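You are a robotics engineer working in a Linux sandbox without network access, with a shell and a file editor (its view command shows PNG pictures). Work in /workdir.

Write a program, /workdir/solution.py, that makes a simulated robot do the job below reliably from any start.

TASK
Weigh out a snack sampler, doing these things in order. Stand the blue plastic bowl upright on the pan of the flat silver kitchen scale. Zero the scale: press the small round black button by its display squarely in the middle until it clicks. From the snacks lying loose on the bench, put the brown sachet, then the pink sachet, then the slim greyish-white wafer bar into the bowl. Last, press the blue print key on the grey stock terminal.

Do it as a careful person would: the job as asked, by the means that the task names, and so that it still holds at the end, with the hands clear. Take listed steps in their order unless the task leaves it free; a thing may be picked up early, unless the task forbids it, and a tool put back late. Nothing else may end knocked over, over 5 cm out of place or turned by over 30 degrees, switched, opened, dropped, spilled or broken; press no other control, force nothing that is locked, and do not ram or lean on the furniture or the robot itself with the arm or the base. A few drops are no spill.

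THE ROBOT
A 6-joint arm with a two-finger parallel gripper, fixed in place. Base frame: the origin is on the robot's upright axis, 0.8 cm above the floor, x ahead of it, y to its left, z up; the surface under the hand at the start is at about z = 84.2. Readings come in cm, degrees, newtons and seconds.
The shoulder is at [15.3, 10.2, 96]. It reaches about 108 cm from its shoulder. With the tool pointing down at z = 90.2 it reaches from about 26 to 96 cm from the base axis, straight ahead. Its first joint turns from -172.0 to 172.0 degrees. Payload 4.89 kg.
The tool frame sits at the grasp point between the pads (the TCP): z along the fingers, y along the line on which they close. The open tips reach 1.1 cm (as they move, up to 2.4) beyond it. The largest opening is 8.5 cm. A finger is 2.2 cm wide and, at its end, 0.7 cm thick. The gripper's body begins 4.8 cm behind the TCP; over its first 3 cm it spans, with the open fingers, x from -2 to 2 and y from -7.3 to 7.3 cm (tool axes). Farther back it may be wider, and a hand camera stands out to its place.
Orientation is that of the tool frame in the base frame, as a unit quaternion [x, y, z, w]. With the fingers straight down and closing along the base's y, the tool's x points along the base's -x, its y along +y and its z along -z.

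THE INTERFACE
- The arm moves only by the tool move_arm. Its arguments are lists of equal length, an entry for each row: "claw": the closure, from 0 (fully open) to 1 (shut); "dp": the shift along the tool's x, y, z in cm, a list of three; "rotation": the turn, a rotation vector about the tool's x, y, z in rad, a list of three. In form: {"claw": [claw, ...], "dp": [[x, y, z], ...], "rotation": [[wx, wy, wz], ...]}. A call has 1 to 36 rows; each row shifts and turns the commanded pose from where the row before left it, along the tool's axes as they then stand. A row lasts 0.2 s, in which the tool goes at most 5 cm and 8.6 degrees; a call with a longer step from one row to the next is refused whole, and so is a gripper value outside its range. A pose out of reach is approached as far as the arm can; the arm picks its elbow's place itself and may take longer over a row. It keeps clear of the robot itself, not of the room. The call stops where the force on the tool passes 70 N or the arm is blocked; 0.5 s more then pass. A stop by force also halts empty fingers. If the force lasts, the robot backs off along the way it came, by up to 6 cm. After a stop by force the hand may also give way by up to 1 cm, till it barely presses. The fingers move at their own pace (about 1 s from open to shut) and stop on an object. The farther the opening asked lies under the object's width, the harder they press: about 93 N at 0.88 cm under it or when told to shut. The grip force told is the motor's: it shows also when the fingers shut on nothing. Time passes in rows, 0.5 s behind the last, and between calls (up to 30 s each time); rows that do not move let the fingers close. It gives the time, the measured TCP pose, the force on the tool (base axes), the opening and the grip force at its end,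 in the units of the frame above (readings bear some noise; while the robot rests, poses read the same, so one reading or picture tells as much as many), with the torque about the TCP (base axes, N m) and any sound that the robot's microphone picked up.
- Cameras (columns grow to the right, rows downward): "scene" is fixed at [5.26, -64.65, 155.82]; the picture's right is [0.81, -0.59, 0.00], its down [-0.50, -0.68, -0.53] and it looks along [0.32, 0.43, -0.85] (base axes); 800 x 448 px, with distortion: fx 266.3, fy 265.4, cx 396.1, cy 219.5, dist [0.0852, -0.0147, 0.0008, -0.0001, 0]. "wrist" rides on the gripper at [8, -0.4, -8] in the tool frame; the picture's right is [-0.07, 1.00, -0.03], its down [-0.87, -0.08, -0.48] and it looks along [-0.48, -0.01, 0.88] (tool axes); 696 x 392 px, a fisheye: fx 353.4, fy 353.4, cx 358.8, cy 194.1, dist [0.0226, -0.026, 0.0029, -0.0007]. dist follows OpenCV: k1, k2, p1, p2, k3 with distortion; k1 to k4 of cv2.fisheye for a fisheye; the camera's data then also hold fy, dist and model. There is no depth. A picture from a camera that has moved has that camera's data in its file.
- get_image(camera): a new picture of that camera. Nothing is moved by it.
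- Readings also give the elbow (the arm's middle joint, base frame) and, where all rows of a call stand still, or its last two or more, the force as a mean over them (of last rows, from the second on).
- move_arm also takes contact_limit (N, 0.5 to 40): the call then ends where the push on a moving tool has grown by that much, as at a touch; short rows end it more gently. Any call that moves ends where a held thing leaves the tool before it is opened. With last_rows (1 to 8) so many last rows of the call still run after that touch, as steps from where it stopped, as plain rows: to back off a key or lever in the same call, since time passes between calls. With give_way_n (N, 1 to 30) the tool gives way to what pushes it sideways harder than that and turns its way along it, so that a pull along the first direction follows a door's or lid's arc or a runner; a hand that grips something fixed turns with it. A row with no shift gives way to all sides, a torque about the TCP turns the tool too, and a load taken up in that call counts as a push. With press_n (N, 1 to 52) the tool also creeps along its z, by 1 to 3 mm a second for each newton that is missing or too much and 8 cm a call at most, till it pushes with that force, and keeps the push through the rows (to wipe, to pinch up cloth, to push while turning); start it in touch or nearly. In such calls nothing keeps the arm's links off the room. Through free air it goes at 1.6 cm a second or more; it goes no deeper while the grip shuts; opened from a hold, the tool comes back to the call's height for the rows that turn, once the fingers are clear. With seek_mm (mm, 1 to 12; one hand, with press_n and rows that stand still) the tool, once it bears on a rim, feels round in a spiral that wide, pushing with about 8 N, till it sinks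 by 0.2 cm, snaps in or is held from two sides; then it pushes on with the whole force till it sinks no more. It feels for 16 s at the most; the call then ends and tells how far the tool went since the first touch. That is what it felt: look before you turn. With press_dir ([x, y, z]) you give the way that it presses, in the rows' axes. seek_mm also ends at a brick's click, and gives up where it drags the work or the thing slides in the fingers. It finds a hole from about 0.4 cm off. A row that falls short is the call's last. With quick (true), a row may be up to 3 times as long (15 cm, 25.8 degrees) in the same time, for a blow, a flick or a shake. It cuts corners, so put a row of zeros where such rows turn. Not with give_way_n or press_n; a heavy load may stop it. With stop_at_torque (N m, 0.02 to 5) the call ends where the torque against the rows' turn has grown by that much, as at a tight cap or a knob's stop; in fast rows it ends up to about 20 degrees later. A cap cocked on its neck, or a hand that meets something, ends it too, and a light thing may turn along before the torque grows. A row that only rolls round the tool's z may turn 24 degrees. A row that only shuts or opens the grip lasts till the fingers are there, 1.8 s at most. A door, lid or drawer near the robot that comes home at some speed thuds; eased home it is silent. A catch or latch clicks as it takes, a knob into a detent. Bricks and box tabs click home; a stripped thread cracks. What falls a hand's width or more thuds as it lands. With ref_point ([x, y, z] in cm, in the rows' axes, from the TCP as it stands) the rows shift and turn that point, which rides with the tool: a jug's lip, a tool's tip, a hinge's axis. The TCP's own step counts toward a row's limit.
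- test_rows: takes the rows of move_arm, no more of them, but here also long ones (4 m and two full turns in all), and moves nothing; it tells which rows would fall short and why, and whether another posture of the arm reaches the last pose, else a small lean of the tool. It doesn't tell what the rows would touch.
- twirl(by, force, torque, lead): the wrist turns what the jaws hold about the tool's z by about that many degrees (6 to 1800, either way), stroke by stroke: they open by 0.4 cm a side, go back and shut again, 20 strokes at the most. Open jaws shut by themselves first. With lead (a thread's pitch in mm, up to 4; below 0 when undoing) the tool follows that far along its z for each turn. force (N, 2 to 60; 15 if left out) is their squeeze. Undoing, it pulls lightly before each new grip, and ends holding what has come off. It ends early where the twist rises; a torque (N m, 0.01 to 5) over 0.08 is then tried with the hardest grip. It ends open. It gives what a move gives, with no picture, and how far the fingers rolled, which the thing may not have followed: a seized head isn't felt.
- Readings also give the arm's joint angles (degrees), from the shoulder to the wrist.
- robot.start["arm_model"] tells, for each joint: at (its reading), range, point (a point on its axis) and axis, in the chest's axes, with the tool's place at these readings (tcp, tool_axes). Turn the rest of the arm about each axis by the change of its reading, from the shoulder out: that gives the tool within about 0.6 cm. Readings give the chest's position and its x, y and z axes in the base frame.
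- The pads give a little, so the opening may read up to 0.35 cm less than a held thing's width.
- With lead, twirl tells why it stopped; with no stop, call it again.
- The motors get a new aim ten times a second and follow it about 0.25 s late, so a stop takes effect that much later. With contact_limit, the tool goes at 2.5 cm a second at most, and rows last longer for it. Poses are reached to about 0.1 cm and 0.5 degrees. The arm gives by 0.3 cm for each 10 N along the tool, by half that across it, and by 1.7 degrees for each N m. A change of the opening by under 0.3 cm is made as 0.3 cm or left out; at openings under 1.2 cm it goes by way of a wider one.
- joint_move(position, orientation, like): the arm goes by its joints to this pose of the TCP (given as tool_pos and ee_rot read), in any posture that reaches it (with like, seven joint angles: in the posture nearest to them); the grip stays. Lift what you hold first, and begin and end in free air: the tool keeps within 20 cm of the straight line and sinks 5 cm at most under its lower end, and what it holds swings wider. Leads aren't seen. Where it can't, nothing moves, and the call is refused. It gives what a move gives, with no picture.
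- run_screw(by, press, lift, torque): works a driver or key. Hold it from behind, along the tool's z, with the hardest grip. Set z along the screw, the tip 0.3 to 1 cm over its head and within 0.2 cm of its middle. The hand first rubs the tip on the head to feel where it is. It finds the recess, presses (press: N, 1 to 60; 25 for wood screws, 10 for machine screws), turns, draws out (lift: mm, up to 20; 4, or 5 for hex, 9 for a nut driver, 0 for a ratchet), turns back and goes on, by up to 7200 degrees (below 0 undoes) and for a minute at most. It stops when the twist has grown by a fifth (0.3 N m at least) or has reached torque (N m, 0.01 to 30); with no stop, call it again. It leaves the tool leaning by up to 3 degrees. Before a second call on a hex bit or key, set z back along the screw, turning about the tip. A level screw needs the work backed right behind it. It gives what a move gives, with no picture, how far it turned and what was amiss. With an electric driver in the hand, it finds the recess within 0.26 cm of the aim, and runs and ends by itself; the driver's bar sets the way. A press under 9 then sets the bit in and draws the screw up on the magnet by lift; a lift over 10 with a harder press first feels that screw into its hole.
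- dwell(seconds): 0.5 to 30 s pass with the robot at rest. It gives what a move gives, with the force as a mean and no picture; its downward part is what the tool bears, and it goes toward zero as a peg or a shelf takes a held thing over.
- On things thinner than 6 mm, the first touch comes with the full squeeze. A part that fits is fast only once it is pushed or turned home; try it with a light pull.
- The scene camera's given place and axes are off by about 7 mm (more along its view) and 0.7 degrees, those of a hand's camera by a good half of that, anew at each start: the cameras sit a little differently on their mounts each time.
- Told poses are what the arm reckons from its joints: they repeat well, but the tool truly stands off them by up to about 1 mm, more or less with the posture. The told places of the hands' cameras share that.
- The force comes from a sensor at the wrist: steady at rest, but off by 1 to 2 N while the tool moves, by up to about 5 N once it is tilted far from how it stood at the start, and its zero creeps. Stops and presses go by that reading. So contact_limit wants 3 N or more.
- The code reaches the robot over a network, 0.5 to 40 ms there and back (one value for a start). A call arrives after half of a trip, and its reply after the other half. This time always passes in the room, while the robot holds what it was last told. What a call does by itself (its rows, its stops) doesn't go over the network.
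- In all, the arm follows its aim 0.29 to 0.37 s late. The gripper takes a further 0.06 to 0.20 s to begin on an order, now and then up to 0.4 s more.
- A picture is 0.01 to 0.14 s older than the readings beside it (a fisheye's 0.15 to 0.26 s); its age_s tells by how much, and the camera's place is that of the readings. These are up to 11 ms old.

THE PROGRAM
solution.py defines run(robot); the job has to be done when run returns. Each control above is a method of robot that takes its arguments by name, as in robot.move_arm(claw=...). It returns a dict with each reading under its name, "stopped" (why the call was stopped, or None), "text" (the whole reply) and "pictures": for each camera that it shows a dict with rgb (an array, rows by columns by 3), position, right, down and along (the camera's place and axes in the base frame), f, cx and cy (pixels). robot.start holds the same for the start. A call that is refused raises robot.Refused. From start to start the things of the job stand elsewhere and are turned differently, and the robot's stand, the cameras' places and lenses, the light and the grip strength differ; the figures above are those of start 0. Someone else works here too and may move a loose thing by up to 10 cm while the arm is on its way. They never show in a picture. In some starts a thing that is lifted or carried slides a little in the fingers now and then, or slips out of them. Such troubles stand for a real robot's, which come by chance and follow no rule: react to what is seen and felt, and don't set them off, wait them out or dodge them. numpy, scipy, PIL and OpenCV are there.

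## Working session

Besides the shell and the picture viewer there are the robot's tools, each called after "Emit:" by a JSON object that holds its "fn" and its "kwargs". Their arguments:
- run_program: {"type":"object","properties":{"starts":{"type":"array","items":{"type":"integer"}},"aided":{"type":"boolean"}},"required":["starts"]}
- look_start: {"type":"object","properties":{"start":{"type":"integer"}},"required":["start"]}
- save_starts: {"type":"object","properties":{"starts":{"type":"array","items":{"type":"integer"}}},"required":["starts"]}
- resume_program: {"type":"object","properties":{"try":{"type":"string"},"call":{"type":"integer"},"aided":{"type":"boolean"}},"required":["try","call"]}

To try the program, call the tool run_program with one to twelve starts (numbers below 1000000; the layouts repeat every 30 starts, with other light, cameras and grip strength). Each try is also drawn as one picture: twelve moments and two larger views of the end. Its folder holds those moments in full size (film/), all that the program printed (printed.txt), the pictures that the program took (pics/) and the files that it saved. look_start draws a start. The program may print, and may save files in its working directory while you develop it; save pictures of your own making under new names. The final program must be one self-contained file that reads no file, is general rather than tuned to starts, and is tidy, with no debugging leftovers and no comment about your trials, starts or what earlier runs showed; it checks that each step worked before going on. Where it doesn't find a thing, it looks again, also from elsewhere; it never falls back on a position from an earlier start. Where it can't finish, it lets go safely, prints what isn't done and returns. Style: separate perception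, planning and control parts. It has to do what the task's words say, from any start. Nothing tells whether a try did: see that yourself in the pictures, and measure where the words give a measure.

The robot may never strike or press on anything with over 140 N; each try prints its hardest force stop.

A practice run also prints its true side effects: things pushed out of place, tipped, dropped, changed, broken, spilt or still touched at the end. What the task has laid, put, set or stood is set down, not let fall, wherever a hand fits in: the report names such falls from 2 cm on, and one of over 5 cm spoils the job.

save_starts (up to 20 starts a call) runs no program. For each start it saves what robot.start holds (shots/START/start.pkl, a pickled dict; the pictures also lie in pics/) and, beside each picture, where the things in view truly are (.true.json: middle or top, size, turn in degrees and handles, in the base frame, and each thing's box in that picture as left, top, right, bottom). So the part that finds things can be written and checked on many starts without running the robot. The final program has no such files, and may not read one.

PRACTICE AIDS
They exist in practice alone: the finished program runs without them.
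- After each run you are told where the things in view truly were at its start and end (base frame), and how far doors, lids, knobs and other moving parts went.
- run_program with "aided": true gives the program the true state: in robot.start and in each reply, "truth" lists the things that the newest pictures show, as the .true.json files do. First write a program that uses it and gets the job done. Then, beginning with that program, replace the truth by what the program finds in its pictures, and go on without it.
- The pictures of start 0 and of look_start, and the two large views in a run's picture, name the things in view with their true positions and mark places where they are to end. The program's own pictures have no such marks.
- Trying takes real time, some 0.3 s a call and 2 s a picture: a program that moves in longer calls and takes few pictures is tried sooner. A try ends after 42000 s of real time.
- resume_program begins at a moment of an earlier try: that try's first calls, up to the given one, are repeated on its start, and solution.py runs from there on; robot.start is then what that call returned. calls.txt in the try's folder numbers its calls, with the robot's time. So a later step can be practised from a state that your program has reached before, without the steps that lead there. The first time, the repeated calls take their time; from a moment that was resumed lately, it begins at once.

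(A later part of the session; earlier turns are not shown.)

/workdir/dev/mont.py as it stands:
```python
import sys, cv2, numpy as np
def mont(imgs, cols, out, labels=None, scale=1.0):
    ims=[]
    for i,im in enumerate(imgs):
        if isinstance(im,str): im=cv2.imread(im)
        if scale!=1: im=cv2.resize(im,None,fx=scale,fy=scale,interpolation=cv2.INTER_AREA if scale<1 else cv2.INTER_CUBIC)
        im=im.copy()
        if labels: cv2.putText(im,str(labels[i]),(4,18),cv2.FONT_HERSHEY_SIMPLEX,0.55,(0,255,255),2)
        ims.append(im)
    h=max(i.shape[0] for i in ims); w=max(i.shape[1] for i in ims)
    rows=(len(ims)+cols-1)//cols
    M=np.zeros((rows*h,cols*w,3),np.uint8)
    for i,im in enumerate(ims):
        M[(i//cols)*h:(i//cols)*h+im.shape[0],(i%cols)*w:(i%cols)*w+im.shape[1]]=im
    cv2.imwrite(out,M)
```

```bash
cd /workdir && cat src/c_match.py src/d_measure.py
```

```text
@dataclass(frozen=True)
class Patch:
    """A box or an ellipse of one tone on a thing's top, along and across the thing."""
    middle: tuple
    size: tuple
    tone: tuple
    rounded: bool = False

    def cover(self, along, across, blur, margin=0.0):
        """1 inside the patch and 0 outside, with an edge as wide as `blur`."""
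        x, y = along - self.middle[0], across - self.middle[1]
        a, b = self.size[0] / 2 + margin, self.size[1] / 2 + margin
        if self.rounded:
            outside = (np.hypot(x / a, y / b) - 1) * min(a, b)
        else:
            outside = np.maximum(np.abs(x) - a, np.abs(y) - b)
        return np.clip(0.5 - outside / blur, 0, 1).astype(np.float32)


@dataclass(frozen=True)
class Design:
    """How a thing looks from above: its body, then the patches printed on it."""
    name: str
    height: float               # of its outline, over what it lies on
    patches: tuple
    margin: float = 1.5         # how much of the bare bench round it belongs to its look
    shading: float = 0.5        # how much brightness counts beside colour

    @property
    def body(self):
        return self.patches[0]

    @property
    def half_size(self):
        """How far its look reaches from its reference point, along and across."""
        return np.abs(self.body.middle) + np.divide(self.body.size, 2) + self.margin

    def features(self, tones):
        """Tones with the extremes cut off, so that a gaudy neighbour can't outweigh it."""
        palette = np.float32([(0, 0, 0)] + [patch.tone for patch in self.patches])
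        slack = np.float32([0.25, 0.06, 0.06])
        kept = np.clip(tones, palette.min(0) - slack, palette.max(0) + slack)
        return kept * np.float32([self.shading, 1, 1])

    def paint(self, along, across, blur):
        """The features to be expected at these places on the thing, and their weights."""
        tones = np.zeros(along.shape + (3,), np.float32)
        for patch in self.patches:
            cover = patch.cover(along, across, blur)[..., None]
            tones += cover * (np.float32(patch.tone) - tones)
        return self.features(tones), self.body.cover(along, across, blur, self.margin)


@dataclass(frozen=True)
class Sighting:
    """Where a design fits a view, and how well: 1 is a perfect likeness."""
    point: np.ndarray
    angle: float
    score: float
    zoom: float = 1.0

    def spot(self, along, across=0.0):
        return self.point + self.zoom * (along * heading(self.angle)
                                         + across * heading(self.angle + 90))


BISCUIT = (-0.07, 0.12, 0.23)
BROWN_SACHET = Design("brown sachet", 1.0, (
    Patch((0, 0), (12.3, 6.8), (-0.5, 0.09, -0.04)),
    Patch((-2.75, 0), (4.4, 5.0), (0.25, -0.27, -0.17)),
    Patch((2.4, 0), (4.8, 4.8), BISCUIT, True)), shading=0.8)
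PINK_SACHET = Design("pink sachet", 1.0, (
    Patch((0, 0), (12.3, 7.6), (0.17, 0.03, -0.26)),
    Patch((0, 3.0), (12.3, 1.6), (-0.03, 0.09, -0.34)),
    Patch((1.8, -0.8), (5.2, 5.2), (-0.45, 0.28, -0.45), True),
    Patch((1.9, -0.9), (4.2, 4.4), BISCUIT, True)))
WAFER_BAR = Design("wafer bar", 1.1, (
    Patch((0, 0), (14.8, 2.8), (0.22, -0.12, -0.28)),
    Patch((-2.2, 0.65), (6.8, 1.1), (-0.05, -0.02, -0.22)),
    Patch((2.9, -0.3), (3.2, 1.6), (0.12, -0.02, 0.02), True)))
PRINT_KEY = Design("print key", 4.65, (
    Patch((4.8, 0), (15.0, 4.8), (0.2, -0.18, -0.24)),
    Patch((0, 0), (3.6, 2.6), (-0.2, -0.45, -0.63)),
    Patch((4.8, 0), (3.6, 2.6), (-0.1, -0.65, 0.06)),
    Patch((9.6, 0), (3.6, 2.6), (-0.2, 0.6, -0.25))), margin=0.0)
BOWL = Design("blue bowl", 6.1, (
    Patch((0, 0), (14.8, 14.8), (-0.3, -1.0, -0.8), True),), shading=0.1)
SCALE = Design("kitchen scale", 1.8, (
    Patch((0, 0), (22.0, 17.0), (0.25, -0.19, -0.27)),), shading=0.25)
TARE_BUTTON = Design("tare button", 1.95, (
    Patch((0, 0), (3.6, 3.6), (0.25, -0.19, -0.27), True),
    Patch((0, 0), (1.8, 1.8), (-0.7, -0.19, -0.27), True),
    Patch((0, 0), (0.8, 0.8), (-0.05, -0.19, -0.27), True)), margin=0.0, shading=0.4)

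BUTTON_RADIUS = 0.9
BUTTON_ON_SCALE = (-8.6, -5.5)      # along and across, from the middle of the scale
DISPLAY_ON_SCALE = (-8.6, 0.0)
PAN_ON_SCALE = (1.8, 0.0)
LIKELY, SURE = 0.3, 0.45            # scores worth a closer look, and scores to act on


def pattern_scores(chart, design, border, angles):
    """For each inner cell of the chart, the design's best agreement and its angle."""
    layers = cv2.split(design.features(chart.tone))
    energy, seen = sum(layer ** 2 for layer in layers), chart.seen.astype(np.float32)
    x, y = np.meshgrid(*[np.arange(-border, border + 1) * chart.cell] * 2)
    scores = []
    for angle in angles:
        cos, sin = heading(angle)[:2]
        model, weight = design.paint(x * cos + y * sin, y * cos - x * sin, 1.5 * chart.cell)
        weight /= weight.sum()
        spread, shared = cv2.matchTemplate(energy, weight, cv2.TM_CCORR), 0.0
        for layer, expected in zip(layers, cv2.split(model)):
            expected = expected - (expected * weight).sum()
            shared += cv2.matchTemplate(layer, expected * weight, cv2.TM_CCORR)
            spread += (expected ** 2 * weight).sum()
            spread -= cv2.matchTemplate(layer, weight, cv2.TM_CCORR) ** 2
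        scores.append(2 * shared / spread * cv2.matchTemplate(seen, weight, cv2.TM_CCORR) ** 2)
    return np.max(scores, 0), np.asarray(angles, float)[np.argmax(scores, 0)]


def colour_agreement(chart, design):
    """From 0 to 1: whether each patch, and the bench round them, has its own colour."""
    left = chart.seen & (design.body.cover(chart.along, chart.across, 0.1, design.margin) > 0.5)
    regions = []
    for patch in reversed(design.patches):
        regions.append((left & (patch.cover(chart.along, chart.across, 0.1) > 0.5), patch.tone))
        left = left & ~regions[-1][0]
    if design.margin:
        regions.append((left, (0.0, 0.0, 0.0)))
    if min(region.sum() for region, _ in regions) < 5:
        return 0.0
    expected = np.array([tone for _, tone in regions])
    error = np.array([np.median(chart.tone[region], 0) for region, _ in regions]) - expected
    error -= error.mean(0) * (0.7, 0.5, 0.5)
    leeway = 0.13 + 0.3 * np.linalg.norm(expected[:, 1:], axis=1, keepdims=True)
    error = np.hstack([error[:, :1] * design.shading / 0.3, error[:, 1:] / leeway])
    return float(np.exp(-0.5 * (error ** 2).sum(1).mean()))


def edge_agreement(chart, design):
    """From 0 to 1: the share of the design's edges that show in the chart."""
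    def slopes(features):
        return np.concatenate(np.gradient(cv2.GaussianBlur(features, (0, 0), 1.5), axis=(0, 1)), -1)

    expected = slopes(design.paint(chart.along, chart.across, chart.cell)[0])
    strength = (expected ** 2).sum(-1)
    edges = (strength > 0.05 * strength.max()) & chart.seen
    shown = (slopes(design.features(chart.tone)) * expected).sum(-1)[edges] / strength[edges]
    return float(np.clip(shown / 0.4, 0, 1).mean()) if edges.any() else 0.0


def scan(view, design, centre, radius, cell=0.5, angles=range(0, 360, 10)):
    """The places within `radius` of `centre` that are most like the design, best first."""
    border = int(np.ceil(np.hypot(*design.half_size) / cell)) + 1
    chart = Chart(view, centre, radius + border * cell, cell)
    scores, turns = pattern_scores(chart, design, border, [0] if design.body.rounded else angles)
    places = chart.point(chart.along, chart.across)[border:-border, border:-border]
    scores[np.linalg.norm(places - centre, axis=-1) > radius] = -1.0
    found = []
    while not found or (len(found) < 6 and scores.max() > 0.2):
        best = np.unravel_index(np.argmax(scores), scores.shape)
        aligned = Chart(view, places[best], design.half_size, 0.25, turns[best])
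        likeness = (np.sqrt(max(scores[best], 0.0)) * colour_agreement(aligned, design)
                    * edge_agreement(aligned, design))
        found.append(Sighting(places[best], float(turns[best]), float(likeness)))
        scores[np.linalg.norm(places - places[best], axis=-1) < 5.0] = -1.0
    return sorted(found, key=lambda sighting: -sighting.score)


def refine(view, design, rough, cell=0.12):
    """The sighting with its place, angle and size fitted closely."""
    chart = Chart(view, rough.point, design.half_size, cell, rough.angle)
    used = chart.seen & (design.body.cover(chart.along, chart.across, cell, design.margin) > 0.5)
    if used.sum() < 100:
        return rough
    image = design.features(cv2.GaussianBlur(chart.tone, (0, 0), 1.0))[used]
    along, across = chart.along[used], chart.across[used]

    def misfit(values):
        shift_along, shift_across, turn, growth = values
        x, y = along - shift_along, across - shift_across
        cos, sin = np.cos(turn) / (1 + growth), np.sin(turn) / (1 + growth)
        model = design.paint(x * cos + y * sin, y * cos - x * sin, 4 * cell)[0]
        error = image - model
        return (error - error.mean(0)).ravel()

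    fit = least_squares(lambda v: misfit(v - 1), np.ones(4), diff_step=2e-3, loss="soft_l1",
                        f_scale=0.15, x_scale=(1, 1, 0.15, 0.15), max_nfev=25,
                        bounds=(1 - np.array([1.5, 1.5, 0.25, 0.2]), 1 + np.array([1.5, 1.5, 0.25, 0.3]))).x - 1
    return Sighting(chart.point(*fit[:2]), rough.angle + np.degrees(fit[2]), rough.score, 1 + fit[3])


@dataclass(frozen=True)
class Ring:
    """A circle in space: the bowl's rim, or the button's outline."""
    centre: np.ndarray
    radius: float
    normal: np.ndarray

    @property
    def tilt(self):
        return float(np.degrees(np.arccos(min(self.normal[2], 1.0))))

    def outward(self, angle):
        """The unit vector in the ring's plane toward this compass angle."""
        direction = heading(angle) - self.normal * (heading(angle) @ self.normal)
        return direction / np.linalg.norm(direction)


def blueness(tones):
    return np.clip((-tones[..., 1] - tones[..., 2] - 0.6) / 0.7, 0, 1)


def darkness(tones):
    return -np.exp(tones[..., 0])


def ring_edge(view, ring, span, quality):
    """The points within `span` of the ring where `quality` falls off outward."""
    radii = ring.radius + np.linspace(-span, span, 81)
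    spokes = np.array([ring.outward(angle) for angle in range(0, 360, 4)])
    tones, seen = view.sample(ring.centre + spokes[:, None] * radii[:, None])
    values = gaussian_filter1d(quality(tones), 2.5, axis=1)
    fall = (values[:, :-8] - values[:, 8:]) * (seen[:, :-8] & seen[:, 8:])
    best = np.argmax(fall, 1)
    good = (fall.max(1) > 0.08) & seen[np.arange(len(best)), np.minimum(best + 12, 80)]
    return (ring.centre + spokes * radii[best + 4, None])[good]


def fit_ring(views, ring, spans, quality):
    """The ring fitted to its edge in the views, and the share of its round that fits.

    One view gives its place in its own plane; more views give its height and tilt too."""
    share, unknowns = 0.0, 3 if len(views) == 1 else 6
    for span in spans:
        edges = [(view.frame()[0], ring_edge(view, ring, span, quality)) for view in views]
        if min(len(points) for _, points in edges) < 20:
            return ring, 0.0

        def changed(values, start=ring):
            x, y, growth, z, tilt_x, tilt_y = np.append(values, np.zeros(3))[:6]
            normal = start.normal + (tilt_x, tilt_y, 0.0)
            return Ring(start.centre + (x, y, z), start.radius + growth,
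                        normal / np.linalg.norm(normal))

        def misfit(values, edges=edges):
            trial, errors = changed(values), []
            for origin, points in edges:
                rays = points - origin
                rays *= ((trial.centre - origin) @ trial.normal / (rays @ trial.normal))[:, None]
                errors.append(np.linalg.norm(origin + rays - trial.centre, axis=1) - trial.radius)
            return np.concatenate(errors)

        tolerance = 0.06 + 0.025 * ring.radius
        fit = least_squares(misfit, np.zeros(unknowns), loss="soft_l1", f_scale=tolerance / 3)
        ring, share = changed(fit.x), np.sum(np.abs(fit.fun) < tolerance) / (90 * len(views))
    return ring, float(share)


def find_button(view, near, radius):
    """The middle of the tare button within `radius` of a point at its height, or None."""
    for rough in scan(view, TARE_BUTTON, near, radius, cell=0.15):
        if rough.score > LIKELY:
            start = Ring(rough.point, BUTTON_RADIUS, UP)
            ring, share = fit_ring([view], start, (0.45, 0.35), darkness)
            if share > 0.65 and abs(ring.radius / start.radius - 1) < 0.25:
                return ring.centre
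    return None


def calibrate(sightings):
    """The wrist camera's mount from one point sighted in views from several sides.

    Returns the mount, the point, and by how many pixels the worst sighting misses."""
    pixels = [view.pixels(point) for view, point in sightings]

    def misfit(values):
        mount = Mount(values[3:6], values[6:])
        errors = [view.pixels(values[:3], mount) - pixel
                  for (view, _), pixel in zip(sightings, pixels)]
        return np.concatenate(errors + [mount.shift / 0.6, mount.turn / 0.015])

    fit = least_squares(misfit, np.append(sightings[0][1], np.zeros(6)), x_scale="jac")
    return Mount(fit.x[3:6], fit.x[6:]), fit.x[:3], float(np.abs(fit.fun[:-6]).max())


def surface_height(first, second, centre, heights):
    """The height at which the wood and the low things on it line up in two views."""
    def agreement(z):
        details, shared = [], True
        for view in (first, second):
            point = first.slide_to(centre, z)
            span = first.frame()[0][2] - z
            chart = Chart(view, point, 0.8 * span, span / 130)
            fine = chart.tone - cv2.GaussianBlur(chart.tone, (0, 0), 4)
            details.append(np.tanh(cv2.GaussianBlur(fine, (0, 0), 0.8) / 0.03))
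            wood = (np.linalg.norm(chart.tone[..., 1:], axis=-1) < 0.12).astype(np.uint8)
            shared &= cv2.erode(chart.seen.astype(np.uint8), np.ones((15, 15))) > 0
            shared &= cv2.dilate(wood, np.ones((5, 5))) > 0
        a, b = (detail[shared] for detail in details)
        return 2 * (a * b).sum() / ((a * a).sum() + (b * b).sum() + 300.0)

    scores = [agreement(z) for z in heights]
    return float(heights[int(np.argmax(scores))]), float(max(scores))
```

```bash
cd /workdir && cat dev/common.py dev/lib0.py dev/e2.py dev/e5.py
```

```text
import json,pickle,numpy as np
def load(i):
    s=pickle.load(open(f'/workdir/shots/{i}/start.pkl','rb'))
    t={}
    for c in ('wrist','scene'):
        for x in json.load(open(f'/workdir/shots/{i}/pics/000_{c}.true.json'))['things']: t[x['name']]=x
    return s,t
import glob,sys,types,cv2
from scipy.spatial.transform import Rotation
from mont import mont
np.set_printoptions(precision=2,suppress=True,linewidth=200)
def source(): return ''.join(open(f).read() for f in sorted(glob.glob('/workdir/src/*.py')))
S=types.ModuleType('S'); sys.modules['S']=S; exec(compile(source(),'/workdir/view/_all.py','exec'),S.__dict__); open('/workdir/view/_all.py','w').write(source())
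def mkview(s,mount=None):
    if s['cam']=='scene': return S.View(s['pic'],S.Mount())
    return S.View(s['pic'],mount or S.Mount(),S.Pose(s['p'],s['R']),s['w'])
def runs(pat='007_*'):
    for d in sorted(glob.glob('/workdir/runs/'+pat)):
        try: yield d.split('start')[-1],pickle.load(open(d+'/shots.pkl','rb'))
        except FileNotFoundError: pass
def starts():
    for d in sorted(glob.glob('/workdir/shots/*'),key=lambda d:int(d.split('/')[-1])):
        i=int(d.split('/')[-1]); s,t=load(i)
        yield i,[dict(tag='start',cam=c,pic=s['pictures'][c],p=np.array(s['tool_pos']),R=Rotation.from_quat(s['ee_rot']).as_matrix(),w=8.5,truth=t) for c in ('scene','wrist')]
def tone2bgr(t):
    t=t+np.float32([4.85,0.27,0.35]); g=t[...,0]-(t[...,1]-t[...,2])/3
    return np.clip(np.exp(np.stack([g-t[...,2],g,g+t[...,1]],-1))-10,0,255).astype(np.uint8)
def true_pose(T,n):
    z0=T['kitchen scale pan']['top'][2]-1.8
    if n=='scale':
        t=T['kitchen scale pan']; a=t['yaw']+90; return np.array(t['top'])-1.81*S.heading(a),a
    if n=='key': return np.array(T['print key']['centre'])+[0,0,.35],T['kitchen scale pan']['yaw']+180
    if n=='bowl': return np.array(T['plastic bowl']['centre'])+[0,0,3.05],0
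    t=T[dict(brown='cocoa biscuit sachet',pink='sugar cracker sachet',bar='coconut wafer bar')[n]]
    if 'yaw' in t: return np.array(t['centre']),t['yaw']+90
    c=np.array(t['corners']); e=[c[1]-c[0]+c[2]-c[3],c[2]-c[1]+c[3]-c[0]]
    return np.array(t['centre']),S.bearing(max(e,key=np.linalg.norm))
import numpy as np, cv2, pickle, time
from scipy.spatial.transform import Rotation as Rot
np.set_printoptions(precision=2,suppress=True,linewidth=200)
DOWN=np.diag([-1.,1.,-1.])
def rz(deg): return Rot.from_euler('z',deg,degrees=True).as_matrix()
def attitude(yaw,pitch=0,roll=0):
    return rz(yaw)@DOWN@Rot.from_euler('y',pitch,degrees=True).as_matrix()@Rot.from_euler('x',roll,degrees=True).as_matrix()
def wrap(a,p=360): return (a+p/2)%p-p/2
def unit(deg): return np.array([np.cos(np.radians(deg)),np.sin(np.radians(deg)),0])
def reach(w): return 1.05+np.sqrt(5.715**2-(w/2-0.49)**2)-4.30
class Arm:
    def __init__(s,robot):
        s.r=robot; s.truth={}; s.note(robot.start); s.claw=1-min(8.5,s.last['grip_width'])/8.5; s.shots=[]
    def note(s,r):
        for t in r.get('truth',[]) if isinstance(r.get('truth',[]),list) else r['truth']['things']: s.truth[t['name']]=t
        if 'tool_pos' in r:
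            s.last=r; s.p=np.array(r['tool_pos']); s.R=Rot.from_quat(r['ee_rot']).as_matrix()
        return r
    def rows(s,p,R,step=4.5,turn=8.0):
        p=np.array(p,float); w=Rot.from_matrix(s.R.T@R).as_rotvec()
        n=max(1,int(np.ceil(max(np.linalg.norm(p-s.p)/step,np.degrees(np.linalg.norm(w))/turn))))
        return [((s.R@Rot.from_rotvec(w*k/n).as_matrix()).T@(p-s.p)/n).tolist() for k in range(n)],[(w/n).tolist()]*n
    def go(s,p,R=None,step=4.5,turn=8.0,**kw):
        dp,ro=s.rows(p,s.R if R is None else R,step,turn)
        for i in range(0,len(dp),36):
            r=s.note(s.r.move_arm(claw=[s.claw]*len(dp[i:i+36]),dp=dp[i:i+36],rotation=ro[i:i+36],**kw))
            if r['stopped']: break
        return r
    def grip(s,w,n=1):
        c=1-w/8.5
        cl=list(np.linspace(s.claw,c,n+1)[1:]); s.claw=c
        return s.note(s.r.move_arm(claw=cl,dp=[[0,0,0]]*n,rotation=[[0,0,0]]*n))
    def look(s,cam='wrist',tag=''):
        r=s.note(s.r.get_image(camera=cam)); s.shots.append(dict(tag=tag,cam=cam,pic=r['pictures'][cam],p=s.p,R=s.R,w=s.last['grip_width'],truth=dict(s.truth))); return r
    def show(s,tag):
        r=s.last; print(tag,'t',r['time'],s.p,'F',r['wrist_force'],'T',r['wrist_torque'],'w',r['grip_width'],r['gripper_force'],r['stopped'] or '',r.get('sound',''))
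    def save(s): pickle.dump(s.shots,open('shots.pkl','wb'))
def tr(a,*names):
    a.look()
    for n in names:
        t=a.truth[n]; print('   ',n,t['centre'],t.get('yaw'),t.get('tilt'),t.get('foot_top_z'),t.get('size'))
def near_yaw(y,ref,p=180): return ref+wrap(y-ref,p)
def run(robot):
    a=Arm(robot); T=a.truth
    z0=T['plastic bowl']['foot_top_z'][0]
    c=np.array(T['plastic bowl']['centre']); c[2]=z0
    pan=np.array(T['kitchen scale pan']['top']); btn=np.array(T['kitchen scale tare button']['handles'][0])
    yaw=-40; out=unit(yaw+90); R=attitude(yaw,0,20)
    print('z',R[:,2],out)
    off=out*7.2+[0,0,5.9]
    a.grip(4.0)
    a.go(c+off+[0,0,12],R); a.go(c+off-5*R[:,2],R); a.go(c+off,R,contact_limit=5); a.show('at rim')
    for w in (2,1.2,0.8,0.5,0.2):
        a.grip(w); a.show(f'grip {w}')
    tr(a,'plastic bowl')
    a.go(c+off+[0,0,8],step=2); a.show('lift'); tr(a,'plastic bowl')
    a.go(pan+off+[0,0,6],step=3); a.go(pan+off+[0,0,1.5],step=2); tr(a,'plastic bowl')
    r=a.go(pan+off-[0,0,1],step=0.2,contact_limit=3); a.show('down'); print(r['text'])
    a.grip(4); tr(a,'plastic bowl')
    a.go(a.p-5*R[:,2]); a.go(a.p+[0,0,5]); 
    d=pan-btn; yaw=np.degrees(np.arctan2(d[1],d[0]))
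    a.grip(0.0); a.go(btn+[0,0,14],attitude(yaw)); a.go(btn+[0,0,3.4]); a.show('over'); a.look()
    r=a.go(btn+[0,0,1.4],step=0.15,contact_limit=10); a.show('press'); print(r['text'])
    a.go(btn+[0,0,14]); a.show('up'); a.grip(8.5); a.look()
    for n in ('cocoa biscuit sachet','sugar cracker sachet','coconut wafer bar'):
        t=T[n]; c=np.array(t['centre']); c[2]=z0; az=np.degrees(np.arctan2(c[1],c[0])); w=t['size'][0]
        yaw=near_yaw(t['yaw']+90,az); R=attitude(yaw)
        a.grip(min(8.5,w+2)); a.go(c+[0,0,16],R); tr(a,n)
        a.go(c+[0,0,5]); a.go(c+[0,0,reach(w-0.5)+0.2],contact_limit=5); a.show('at '+n)
        for k in range(8):
            a.grip(w+0.2-0.31*k); a.show(f'grip {w+0.2-0.31*k:.2f}')
            if a.last['gripper_force']>5: break
        a.go(c+[0,0,18],step=3); a.show('lift'); tr(a,n)
        a.go(pan+[0,0,16],attitude(-45)); a.go(pan+[0,0,11]); 
        a.go(pan+[0,0,2],step=0.3,contact_limit=3); a.show('down'); tr(a,n,'plastic bowl')
        a.grip(min(8.5,w+1)); a.show('open'); a.go(pan+[0,0,17],step=2); tr(a,n,'plastic bowl')
    k=np.array(T['print key']['centre'])
    a.grip(0.0); a.go(k+[0,0,14],attitude(-42)); a.go(k+[0,0,4]); a.look()
    r=a.go(k+[0,0,1.4],step=0.15,contact_limit=10); a.show('press'); print(r['text'])
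    a.go(k+[0,0,14]); a.show('up'); a.grip(8.5); a.look()
    a.save()
def run(robot):
    a=Arm(robot); T=a.truth
    cam=robot.start['pictures']['scene']['position']; print(cam)
    a.go([45,-10,125],attitude(-90)); a.go([45,-10,125],attitude(-90,-80)); a.look(); a.save(); a.go([45,-20,115],attitude(-50))
    b=np.array(T['kitchen scale tare button']['handles'][0]); sy=T['kitchen scale pan']['yaw']+90
    a.grip(0); a.go(b+[0,0,8],attitude(sy))
    for dy in (0,45,90):
        R=attitude(sy+dy); 
        for axis,offs in ((0,(-0.9,-0.6,-0.45,-0.3,-0.15,0,0.15,0.3,0.45,0.6,0.9)),(90,(-1.2,-0.9,-0.6,-0.3,0.3,0.6,0.9,1.2))):
            out=[]
            for o in offs:
                p=b+R@(o*unit(axis))
                a.go(p+[0,0,3],R); a.go(p+[0,0,2.55],R)
                r=a.note(robot.move_arm(claw=[1]*5,dp=[[0,0,0]]*5,rotation=[[0,0,0]]*5,press_n=8)); out.append(f"{o}:{a.p[2]-b[2]:.2f}{'C' if r.get('heard') else '-'}")
                a.go(p+[0,0,3],R)
            print(dy,axis,' '.join(out))
    a.go(b+[0,0,10])
```

View /workdir/start0/pics/000_scene.png

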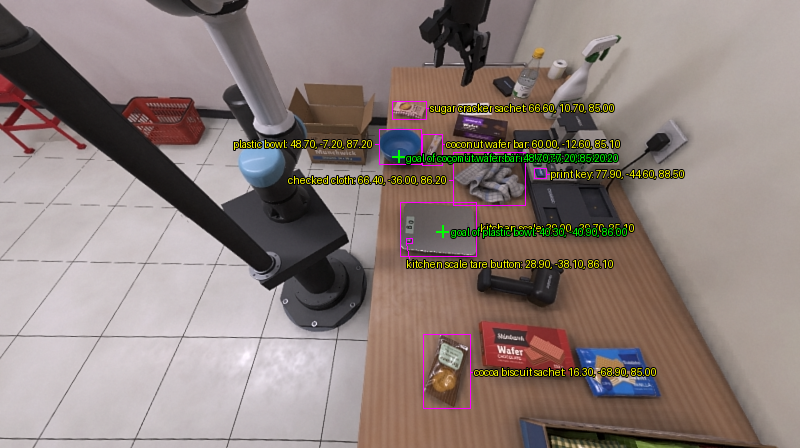

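View /workdir/start0/pics/000_wrist.png

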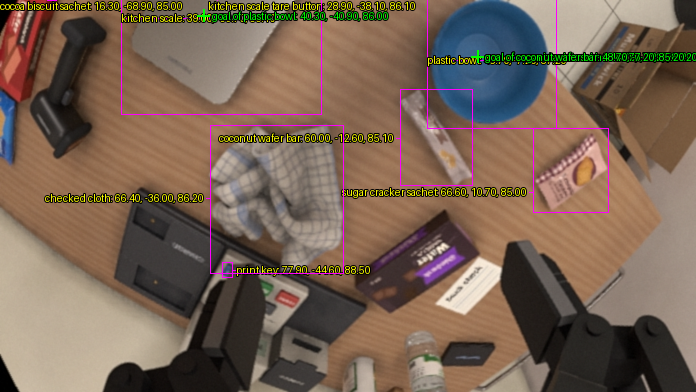

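```bash
cd /workdir && cat dev/e4.py dev/mont.py dev/t_cal.py; cat shots/0/pics/000_scene.true.json | head -c 5000; ls runs/004_start0 runs/005_start4 runs/006_start4 runs/007_start60 view
```

```text
def near_yaw(y,ref,p=180): return ref+wrap(y-ref,p)
def run(robot):
    a=Arm(robot); T=a.truth
    rng=np.random.default_rng(int(abs(a.p[0]*1000)))
    for cam in ('scene','wrist'): a.shots.append(dict(tag='start',cam=cam,pic=robot.start['pictures'][cam],p=a.p,R=a.R,w=8.5,truth=dict(T)))
    w=robot.start['pictures']['wrist']; cp=a.R.T@(w['position']-a.p); ax=a.R.T@(w['along']*np.cos(0.17)-w['down']*np.sin(0.17))
    def aim(c,dist,R): return np.array(c)-R@(cp+ax*dist)
    def azi(c): return np.degrees(np.arctan2(c[1],c[0]))
    def lean(c): return float(np.clip((np.hypot(*c[:2])-80)*1.5,0,25))
    z0=T['plastic bowl']['foot_top_z'][0]
    for n in ('plastic bowl','coconut wafer bar','sugar cracker sachet','print key','cocoa biscuit sachet','kitchen scale pan'):
        if n not in T: continue
        c=np.array(T[n].get('centre',T[n].get('top'))); az=azi(c); L=-lean(c)
        a.go(a.p*[1,1,0]+[0,0,max(a.p[2],z0+18)])
        a.go(aim(c+np.r_[rng.normal(0,1.5,2),0],36,attitude(az,L)),attitude(az,L)); a.look(tag='high '+n)
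        c=np.array(T[n].get('centre',T[n].get('top')))
        if 'pan' in n: break
        yaw=near_yaw(T[n]['yaw']+90,az) if 'bowl' not in n and 'key' not in n else az
        R=attitude(az,L/2)@rz(az-yaw)
        a.go(c-R[:,2]*(16 if 'bowl' in n else 9)+np.r_[rng.normal(0,.3,2),0],R); a.look(tag='close '+n)
    b=np.array(T['kitchen scale tare button']['handles'][0]); az=azi(b)
    for dy,pitch,roll,h in ((0,0,0,20),(0,-20,0,10),(90,0,0,10),(45,0,20,12),(-45,0,-20,12),(-90,0,0,10),(0,15,0,10)):
        R=attitude(az+dy,pitch,roll); a.go(b-R[:,2]*h,R); a.look(tag='cal')
    a.save()
    a.grip(0); R=attitude(az); a.go(b+[0,0,5],R)
    off=np.r_[rng.choice([0,0.3,0.6])*unit(rng.choice([0,90]))]; a.go(b+R@off+[0,0,3],R)
    out=[]
    r=a.go(a.p-[0,0,1.5],step=0.1,contact_limit=3); out.append((3,round(float(a.p[2]-b[2]),2),r.get('heard')))
    for f in (4,7,12):
        r=a.note(robot.move_arm(claw=[1]*5,dp=[[0,0,0]]*5,rotation=[[0,0,0]]*5,press_n=f)); out.append((r['wrist_force'][2],round(float(a.p[2]-b[2]),2),r.get('heard')))
    a.go(b+[0,0,10]); print(off,out)
import sys, cv2, numpy as np
def mont(imgs, cols, out, labels=None, scale=1.0):
    ims=[]
    for i,im in enumerate(imgs):
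        if isinstance(im,str): im=cv2.imread(im)
        if scale!=1: im=cv2.resize(im,None,fx=scale,fy=scale,interpolation=cv2.INTER_AREA if scale<1 else cv2.INTER_CUBIC)
        im=im.copy()
        if labels: cv2.putText(im,str(labels[i]),(4,18),cv2.FONT_HERSHEY_SIMPLEX,0.55,(0,255,255),2)
        ims.append(im)
    h=max(i.shape[0] for i in ims); w=max(i.shape[1] for i in ims)
    rows=(len(ims)+cols-1)//cols
    M=np.zeros((rows*h,cols*w,3),np.uint8)
    for i,im in enumerate(ims):
        M[(i//cols)*h:(i//cols)*h+im.shape[0],(i%cols)*w:(i%cols)*w+im.shape[1]]=im
    cv2.imwrite(out,M)
from common import *
import time
D=dict(brown=(S.BROWN_SACHET,'cocoa'),pink=(S.PINK_SACHET,'sugar'),bar=(S.WAFER_BAR,'cocon'),key=(S.PRINT_KEY,'print'))
for i,sh in runs():
    T=sh[-1]['truth']; b=np.array(T['kitchen scale tare button']['handles'][0]); z0=T['kitchen scale pan']['top'][2]-1.8
    m=S.Mount(); V=[mkview(s,m) for s in sh if s['tag']=='cal' or 'pan' in s['tag']]
    sg=[(v,S.find_button(v,b+[.5,-.5,0.3],3)) for v in V]; n=sum(p is None for _,p in sg); sg=[x for x in sg if x[1] is not None]
    m2,p,res=S.calibrate(sg); m.shift,m.turn=m2.shift,m2.turn
    t0=time.time(); h=S.surface_height(mkview(sh[1]),mkview(sh[2]),S.at_height(sh[1]['p'],85),np.arange(65,100,0.5)); dt=time.time()-t0
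    print(i,'miss',n,'shift',m.shift,'turn',np.degrees(m.turn),'btn err',p-b,'res %.2f'%res,'h %.1f %.2f'%(h[0]-z0,h[1]))
    o=[]
    for n,(d,tag) in D.items():
        s=[s for s in sh if s['tag'].startswith('close '+tag)][0]; c,a=true_pose(s['truth'],n); v=mkview(s,m)
        g=S.refine(v,d,S.scan(v,d,S.at_height(c,z0+d.height),3)[0]); e=g.point-c
        o.append(f"{n} {e@S.heading(a):+.2f} {e@S.heading(a+90):+.2f} {S.wrap(g.angle-a):+.0f} z{g.zoom:.2f}")
    c,_=true_pose(T,'bowl'); r,sc=S.fit_ring([mkview(s,m) for s in sh[2:4]],S.Ring(c+[.5,.5,0],7.4,S.UP),(2.5,1,0.6),S.blueness)
    print('    ',' | '.join(o),'| bowl',r.centre-c,'%.2f %.1f %.2f'%(r.radius,r.tilt,sc))
print(dt)
{"time_s": 0.0, "things": [{"name": "plastic bowl", "centre": [48.7, -7.2, 87.2], "size": [15.0, 14.6, 6.1], "yaw": -127.0, "tilt": 0, "foot_top_z": [84.2, 90.3], "box": [379, 129, 421, 164]}, {"name": "kitchen scale pan", "top": [40.3, -40.9, 86.0], "size": [14.6, 14.0], "yaw": -132.0}, {"name": "kitchen scale tare button", "centre": [28.9, -38.1, 86.1], "handles": [[28.9, -38.1, 86.2]], "moves": "slides", "axis": [0.0, 0.0, -1.0], "now": -0.0, "shut_open": [0.0, 0.2], "box": [406, 238, 412, 243]}, {"name": "cocoa biscuit sachet", "centre": [16.3, -68.9, 85.0], "size": [6.8, 12.3, 1.7], "yaw": 121.0, "tilt": 0, "foot_top_z": [84.2, 85.9], "box": [423, 334, 470, 408]}, {"name": "sugar cracker sachet", "centre": [66.6, 10.7, 85.0], "size": [7.6, 12.3, 1.7], "yaw": 36.0, "tilt": 0, "foot_top_z": [84.2, 85.9], "box": [392, 101, 426, 119]}, {"name": "coconut wafer bar", "centre": [60.0, -12.6, 85.1], "size": [2.8, 14.8, 1.8], "yaw": -59.0, "tilt": 0, "foot_top_z": [84.2, 86.0], "box": [422, 134, 442, 165]}, {"name": "print key", "centre": [77.9, -44.6, 88.5], "moves": "slides", "axis": [0.0, 0.0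, -1.0], "now": -0.0, "shut_open": [0.0, 0.3], "box": [534, 168, 546, 178]}, {"name": "checked cloth", "centre": [66.4, -36.0, 86.2], "corners": [[58.1, -41.0, 84.8], [73.3, -44.1, 84.4], [76.2, -29.2, 85.6], [56.8, -27.5, 84.4]], "top_z": 90.3, "own_corners": [[73.3, -44.1, 84.4], [61.7, -45.0, 84.5], [56.8, -27.5, 84.4], [77.9, -36.3, 88.6]], "lies_open": 0.36, "box": [453, 152, 525, 205]}, {"name": "kitchen scale", "centre": [39.0, -39.7, 85.1], "size": [17.0, 22.0, 1.8], "yaw": -132.0, "tilt": 0, "foot_top_z": [84.2, 86.0], "box": [400, 202, 476, 256]}]}runs/004_start0:
calls.txt
film
film.png
pics
printed.txt
shots.pkl
solution.py

runs/005_start4:
calls.txt
film
film.png
pics
printed.txt
shots.pkl
solution.py

runs/006_start4:
calls.txt
film
film.png
pics
printed.txt
shots.pkl
solution.py

runs/007_start60:
calls.txt
film
film.png
pics
printed.txt
shots.pkl
solution.py

view:
_all.py
a.png
mean_bar.npy
mean_brown.npy
mean_key.npy
mean_pink.npy
sc0.png
sc1.png
sc2.png
sc3.png
sc4.png
wr0.png
wr1.png
wr2.png
wr3.png
wr4.png
```

View /workdir/view/sc0.png

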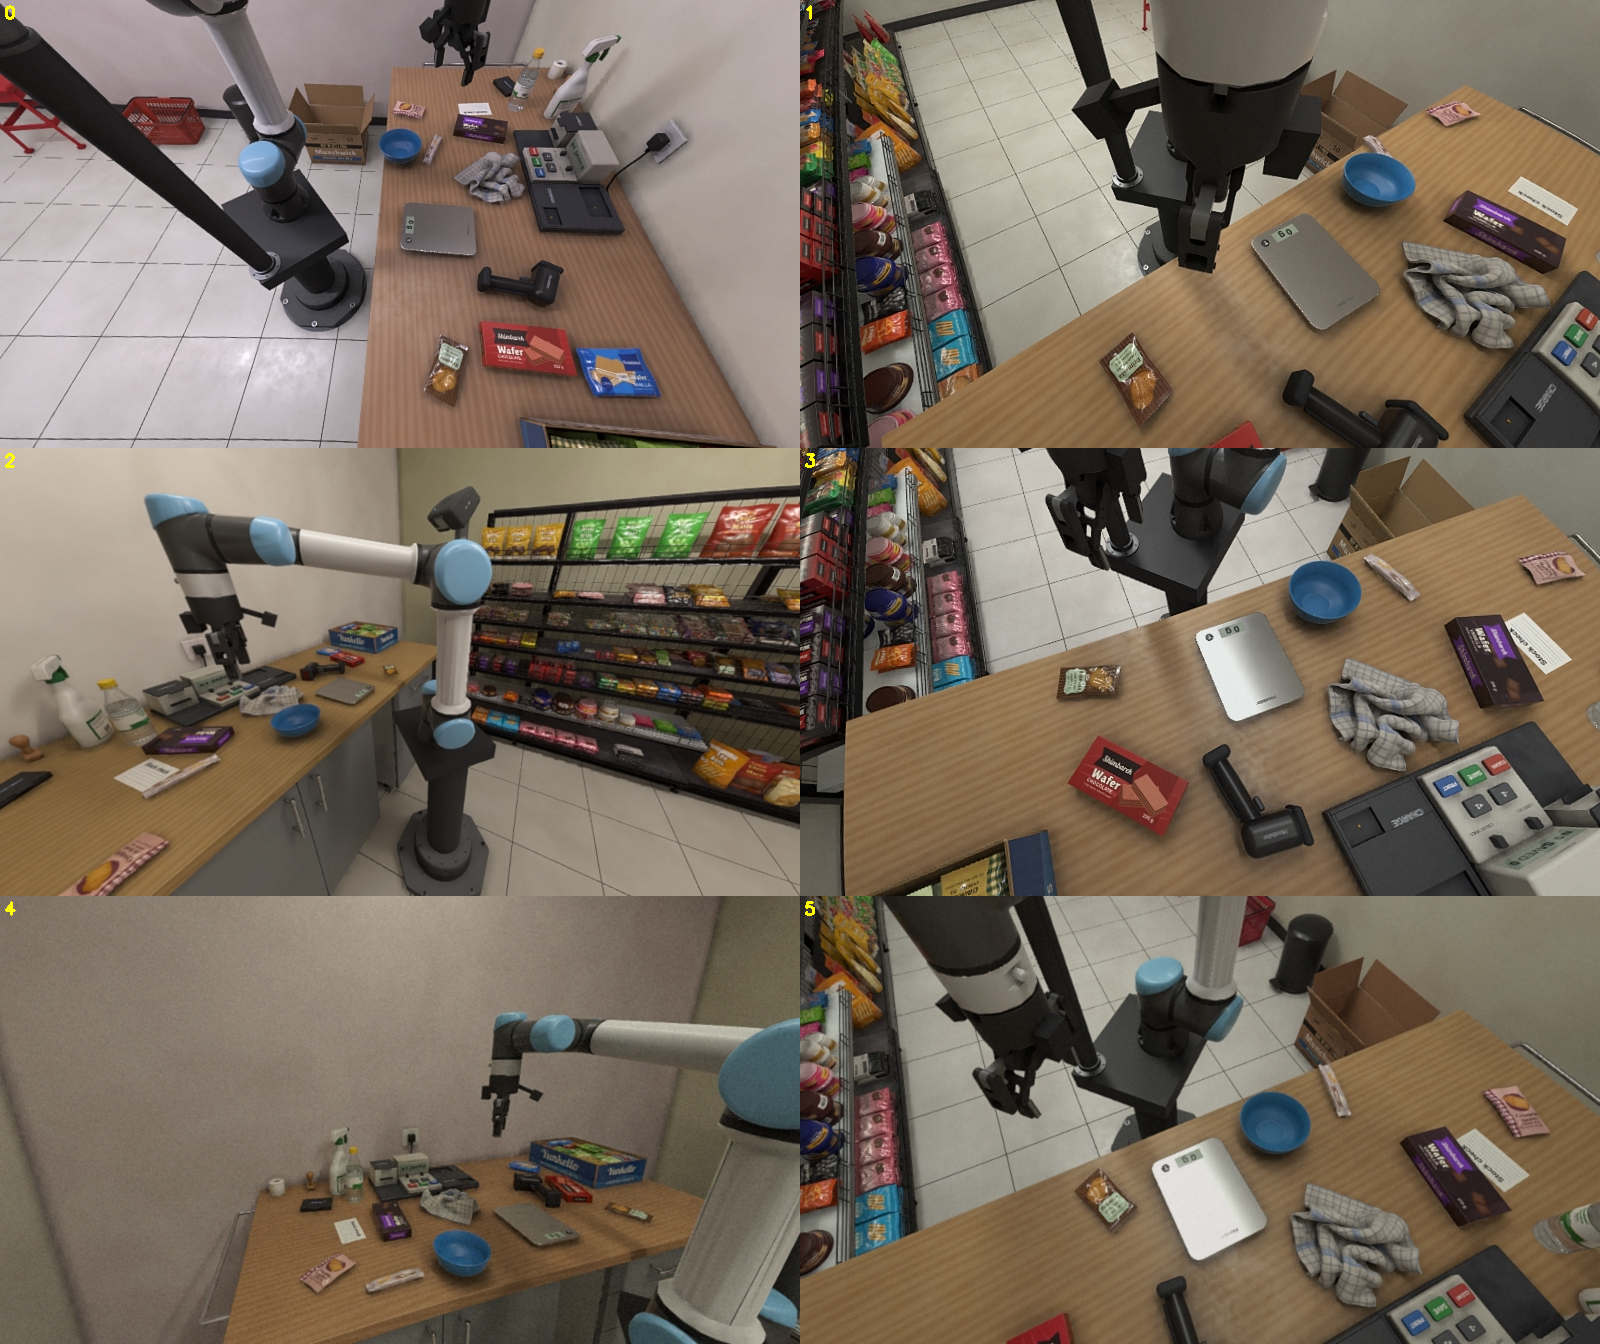

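```bash
cd /workdir && cat runs/006_start4/printed.txt | cut -c1-220 | head -90; ls runs/006_start4/pics runs/004_start0/pics runs/005_start4/pics | head -100; cat dev/e3.py
```

```text
    coconut wafer bar 2.3 at rel [-0.02 -0.01  1.68] w 4.84 0.1 mF [0.95, 0.45, 0.3] t 10.9 
    shut rel [0.04 0.07 1.87] w 2.27 0.0 mF [0.97, 0.45, 0.3] t 13.1 
    lift rel [0.04 0.09 4.92] w 2.27 0.0 mF None t 14.3 
    dwell rel [0.03 0.07 4.89] w 2.27 0.0 mF [0.56, 0.64, 0.28] t 16.8 
    moved rel [0.01 0.07 4.9 ] w 2.27 0.0 mF [-0.21, 0.04, 0.68] t 24.3 
34.9206657409668
    coconut wafer bar 2.0 at rel [-0.02 -0.02  1.97] w 4.87 0.0 mF [0.02, 0.54, 0.96] t 32.2 
    shut rel [-0.02 -0.02  1.97] w 1.96 0.2 mF [0.06, 0.52, 1.0] t 33.6 
    lift rel [-0.03 -0.04  2.67] w 1.96 0.4 mF None t 34.8 
    dwell rel [-0.03 -0.05  2.64] w 1.96 1.0 mF [0.48, 0.0, -0.01] t 37.3 
    moved rel [ 0.06 -0.01  2.67] w 1.96 0.5 mF [0.46, -0.37, 0.01] t 45.0 
47.917855739593506
    coconut wafer bar 1.7 at rel [0.01 0.07 1.97] w 4.76 0.0 mF [0.7, 0.96, 0.92] t 52.8 
    shut rel [0.01 0.07 1.98] w 1.68 0.7 mF [0.68, 0.98, 0.98] t 54.2 
    lift rel [-0.01 -0.07  2.55] w 1.68 0.2 mF None t 55.4 
    dwell rel [-0.01 -0.07  2.53] w 1.68 0.3 mF [0.92, 0.41, 0.31] t 57.9 
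    moved rel [-0.05 -0.05  2.52] w 1.68 0.0 mF [0.8, -0.06, -0.16] t 65.4 
46.856051206588745
    coconut wafer bar 1.4 at rel [ 0.06 -0.04  1.93] w 4.79 0.1 mF [0.89, -0.41, 0.53] t 73.4 
    shut rel [-0.   -0.12  1.93] w 1.4 1.2 mF [0.85, -0.41, 0.6] t 74.8 
    lift rel [-0.02 -0.1   2.48] w 1.4 0.9 mF None t 76.0 
    dwell rel [-0.02 -0.11  2.46] w 1.4 0.3 mF [0.67, 0.11, -0.05] t 78.5 
    moved rel [ 0.03 -0.05  2.53] w 1.4 0.7 mF [-0.14, 1.14, 0.58] t 86.2 
44.809348583221436
    cocoa biscuit sachet 6.0 at rel [ 0.04 -0.02  1.21] w 8.48 0.0 mF [0.94, 0.11, 0.63] t 102.5 
    shut rel [ 0.04 -0.02  1.42] w 5.99 0.4 mF [0.93, 0.09, 0.77] t 103.8 
    lift rel [0.07 0.05 2.09] w 5.99 0.5 mF None t 105.0 
    dwell rel [0.08 0.06 2.18] w 5.99 0.2 mF [0.41, -0.28, -0.08] t 107.5 
    moved rel [-0.01  0.05  2.18] w 5.99 0.6 mF [0.79, 0.9, 0.73] t 115.2 
32.37012696266174
    cocoa biscuit sachet 5.6 at rel [-0.03 -0.04  1.57] w 8.51 0.2 mF [0.37, 0.04, 0.36] t 122.9 
    shut rel [-0.03 -0.04  1.57] w 5.6 0.7 mF [0.35, 0.05, 0.47] t 124.3 
    lift rel [0.02 0.08 2.35] w 5.6 0.2 mF None t 125.5 
    dwell rel [0.02 0.08 2.33] w 5.6 0.8 mF [0.74, -0.17, -0.21] t 128.1 
    moved rel [0.07 0.02 2.34] w 5.6 0.4 mF [0.69, 0.27, -0.13] t 135.8 
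40.41957974433899
    cocoa biscuit sachet 5.2 at rel [ 0.03 -0.09  1.66] w 8.51 0.1 mF [0.91, 0.29, 0.75] t 143.5 
    shut rel [ 0.03 -0.09  1.66] w 5.24 1.1 mF [0.94, 0.26, 0.84] t 144.9 
    lift rel [0.07 0.   2.33] w 5.24 1.0 mF None t 146.1 
    dwell rel [0.07 0.   2.31] w 5.24 0.3 mF [0.62, 0.01, 0.18] t 148.6 
    moved rel [0.   0.01 2.29] w 5.24 0.2 mF [0.65, 0.33, 0.88] t 156.2 
41.47233819961548
    sugar cracker sachet 6.6 at rel [-0.01  0.    1.08] w 8.51 0.1 mF [0.29, -0.01, 1.22] t 174.1 
    shut rel [-0.01  0.02  1.29] w 6.64 0.2 mF [0.59, -0.17, 1.46] t 176.1 
    lift rel [-0.04 -0.01  4.26] w 6.64 0.1 mF None t 177.3 
    dwell rel [-0.04 -0.01  4.29] w 6.64 0.1 mF [0.39, -0.39, 0.33] t 179.8 
    moved rel [-0.04 -0.08  4.2 ] w 6.64 0.0 mF [0.78, 0.09, 0.36] t 187.7 
32.63210082054138
    sugar cracker sachet 6.2 at rel [-0.05 -0.01  1.33] w 8.51 0.0 mF [1.08, -0.34, 1.03] t 195.8 
    shut rel [-0.05 -0.01  1.35] w 6.24 1.0 mF [1.07, -0.38, 1.48] t 201.4 
    lift rel [-0.02 -0.    2.35] w 6.24 0.6 mF None t 202.6 
    dwell rel [-0.01  0.01  2.34] w 6.24 0.2 mF [0.31, -0.16, 0.05] t 205.1 
    moved rel [-0.08 -0.04  2.36] w 6.24 0.2 mF [0.32, 0.48, 0.61] t 213.0 
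55.51642847061157
    sugar cracker sachet 5.8 at rel [-0.01 -0.04  1.5 ] w 8.51 0.0 mF [1.05, 0.12, 0.81] t 220.8 
    shut rel [-0.01 -0.04  1.5 ] w 5.85 0.6 mF [1.05, 0.12, 0.95] t 226.4 
    lift rel [-0.   -0.03  2.18] w 5.85 0.1 mF None t 227.6 
    dwell rel [-0.   -0.02  2.25] w 5.85 0.8 mF [0.73, 0.63, 0.13] t 230.1 
    moved rel [ 0.   -0.    2.31] w 5.85 0.8 mF [-0.17, 0.16, 0.06] t 237.8 
44.35704851150513
runs/004_start0/pics:
000_scene.json
000_scene.png
000_wrist.json
000_wrist.png
012_wrist.json
012_wrist.png
014_wrist.json
014_wrist.png
018_wrist.json
018_wrist.png
020_wrist.json
020_wrist.png
024_wrist.json
024_wrist.png
026_wrist.json
026_wrist.png
030_wrist.json
030_wrist.png
032_wrist.json
032_wrist.png
036_wrist.json
036_wrist.png
038_wrist.json
038_wrist.png
042_wrist.json
042_wrist.png
044_wrist.json
044_wrist.png
049_wrist.json
049_wrist.png

runs/005_start4/pics:
000_scene.json
000_scene.png
000_wrist.json
000_wrist.png
012_wrist.json
012_wrist.png
014_wrist.json
014_wrist.png
018_wrist.json
018_wrist.png
022_wrist.json
022_wrist.png
029_wrist.json
029_wrist.png
034_wrist.json
034_wrist.png
037_wrist.json
037_wrist.png
052_wrist.json
052_wrist.png
057_wrist.json
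057_wrist.png
060_wrist.json
060_wrist.png
064_wrist.json
064_wrist.png
079_wrist.json
079_wrist.png
084_wrist.json
084_wrist.png
087_wrist.json
087_wrist.png
091_wrist.json
091_wrist.png
105_wrist.json
105_wrist.png
110_wrist.json
110_wrist.png
113_wrist.json
113_wrist.png
118_wrist.json
118_wrist.png
123_wrist.json
123_wrist.png

runs/006_start4/pics:
000_scene.json
000_scene.png
000_wrist.json
000_wrist.png
005_wrist.json
005_wrist.png
021_wrist.json
021_wrist.png
037_wrist.json
037_wrist.png
053_wrist.json
053_wrist.png
069_wrist.json
069_wrist.png
076_wrist.json
076_wrist.png
092_wrist.json
092_wrist.png
108_wrist.json
108_wrist.png
123_wrist.json
def rel(a,n,tag):
    t=a.truth[n]; print('   ',tag,'rel',a.R.T@(np.array(t['centre'])-a.p),'w',a.last['grip_width'],a.last['gripper_force'],'mF',a.last.get('mean force'),'t',a.last['time'],(a.last['stopped'] or '')[:50])
def near_yaw(y,ref,p=180): return ref+wrap(y-ref,p)
def run(robot):
    a=Arm(robot); T=a.truth
    z0=T['plastic bowl']['foot_top_z'][0]
    for n,ws in (('coconut wafer bar',(2.3,2.0,1.7,1.4)),('cocoa biscuit sachet',(6.0,5.6,5.2)),('sugar cracker sachet',(6.6,6.2,5.8))):
        t=T[n]; c=np.array(t['centre']); c[2]=z0; az=np.degrees(np.arctan2(c[1],c[0])); w0=t['size'][0]
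        yaw=near_yaw(t['yaw']+90,az); R=attitude(yaw)
        a.grip(min(8.5,w0+2)); a.go(c+[0,0,16],R); a.go(c+[0,0,8]); a.look()
        for w in ws:
            t0=time.time()
            c=np.array(T[n]['centre']); c[2]=z0
            a.go(c+[0,0,4]); a.go(c+[0,0,reach(w)+0.15],step=1); a.note(robot.dwell(seconds=2)); rel(a,n,f'{n} {w} at')
            a.grip(w); rel(a,n,'shut')
            a.go(a.p+[0,0,3],step=1); rel(a,n,'lift'); a.note(robot.dwell(seconds=2)); rel(a,n,'dwell')
            p=a.p.copy(); a.go(p-unit(az)*9); a.go(p); a.note(robot.dwell(seconds=5)); rel(a,n,'moved')
            a.go(c+[0,0,reach(w)+0.25],step=1); a.grip(min(8.5,w0+2)); a.go(c+[0,0,8]); a.look(); print(time.time()-t0)
        a.go(c+[0,0,16])
    a.save()
```

```bash
cd /workdir/dev && python -c "
from mont import mont
import glob
f=[f'/workdir/runs/005_start4/pics/{i:03d}_wrist.png' for i in (14,22,29,34,52,57,60,79,84,87,105,113)]
mont(f,3,'/workdir/view/a.png',[x[-13:-10] for x in f],0.75)
"
```

```text
(no output)
```

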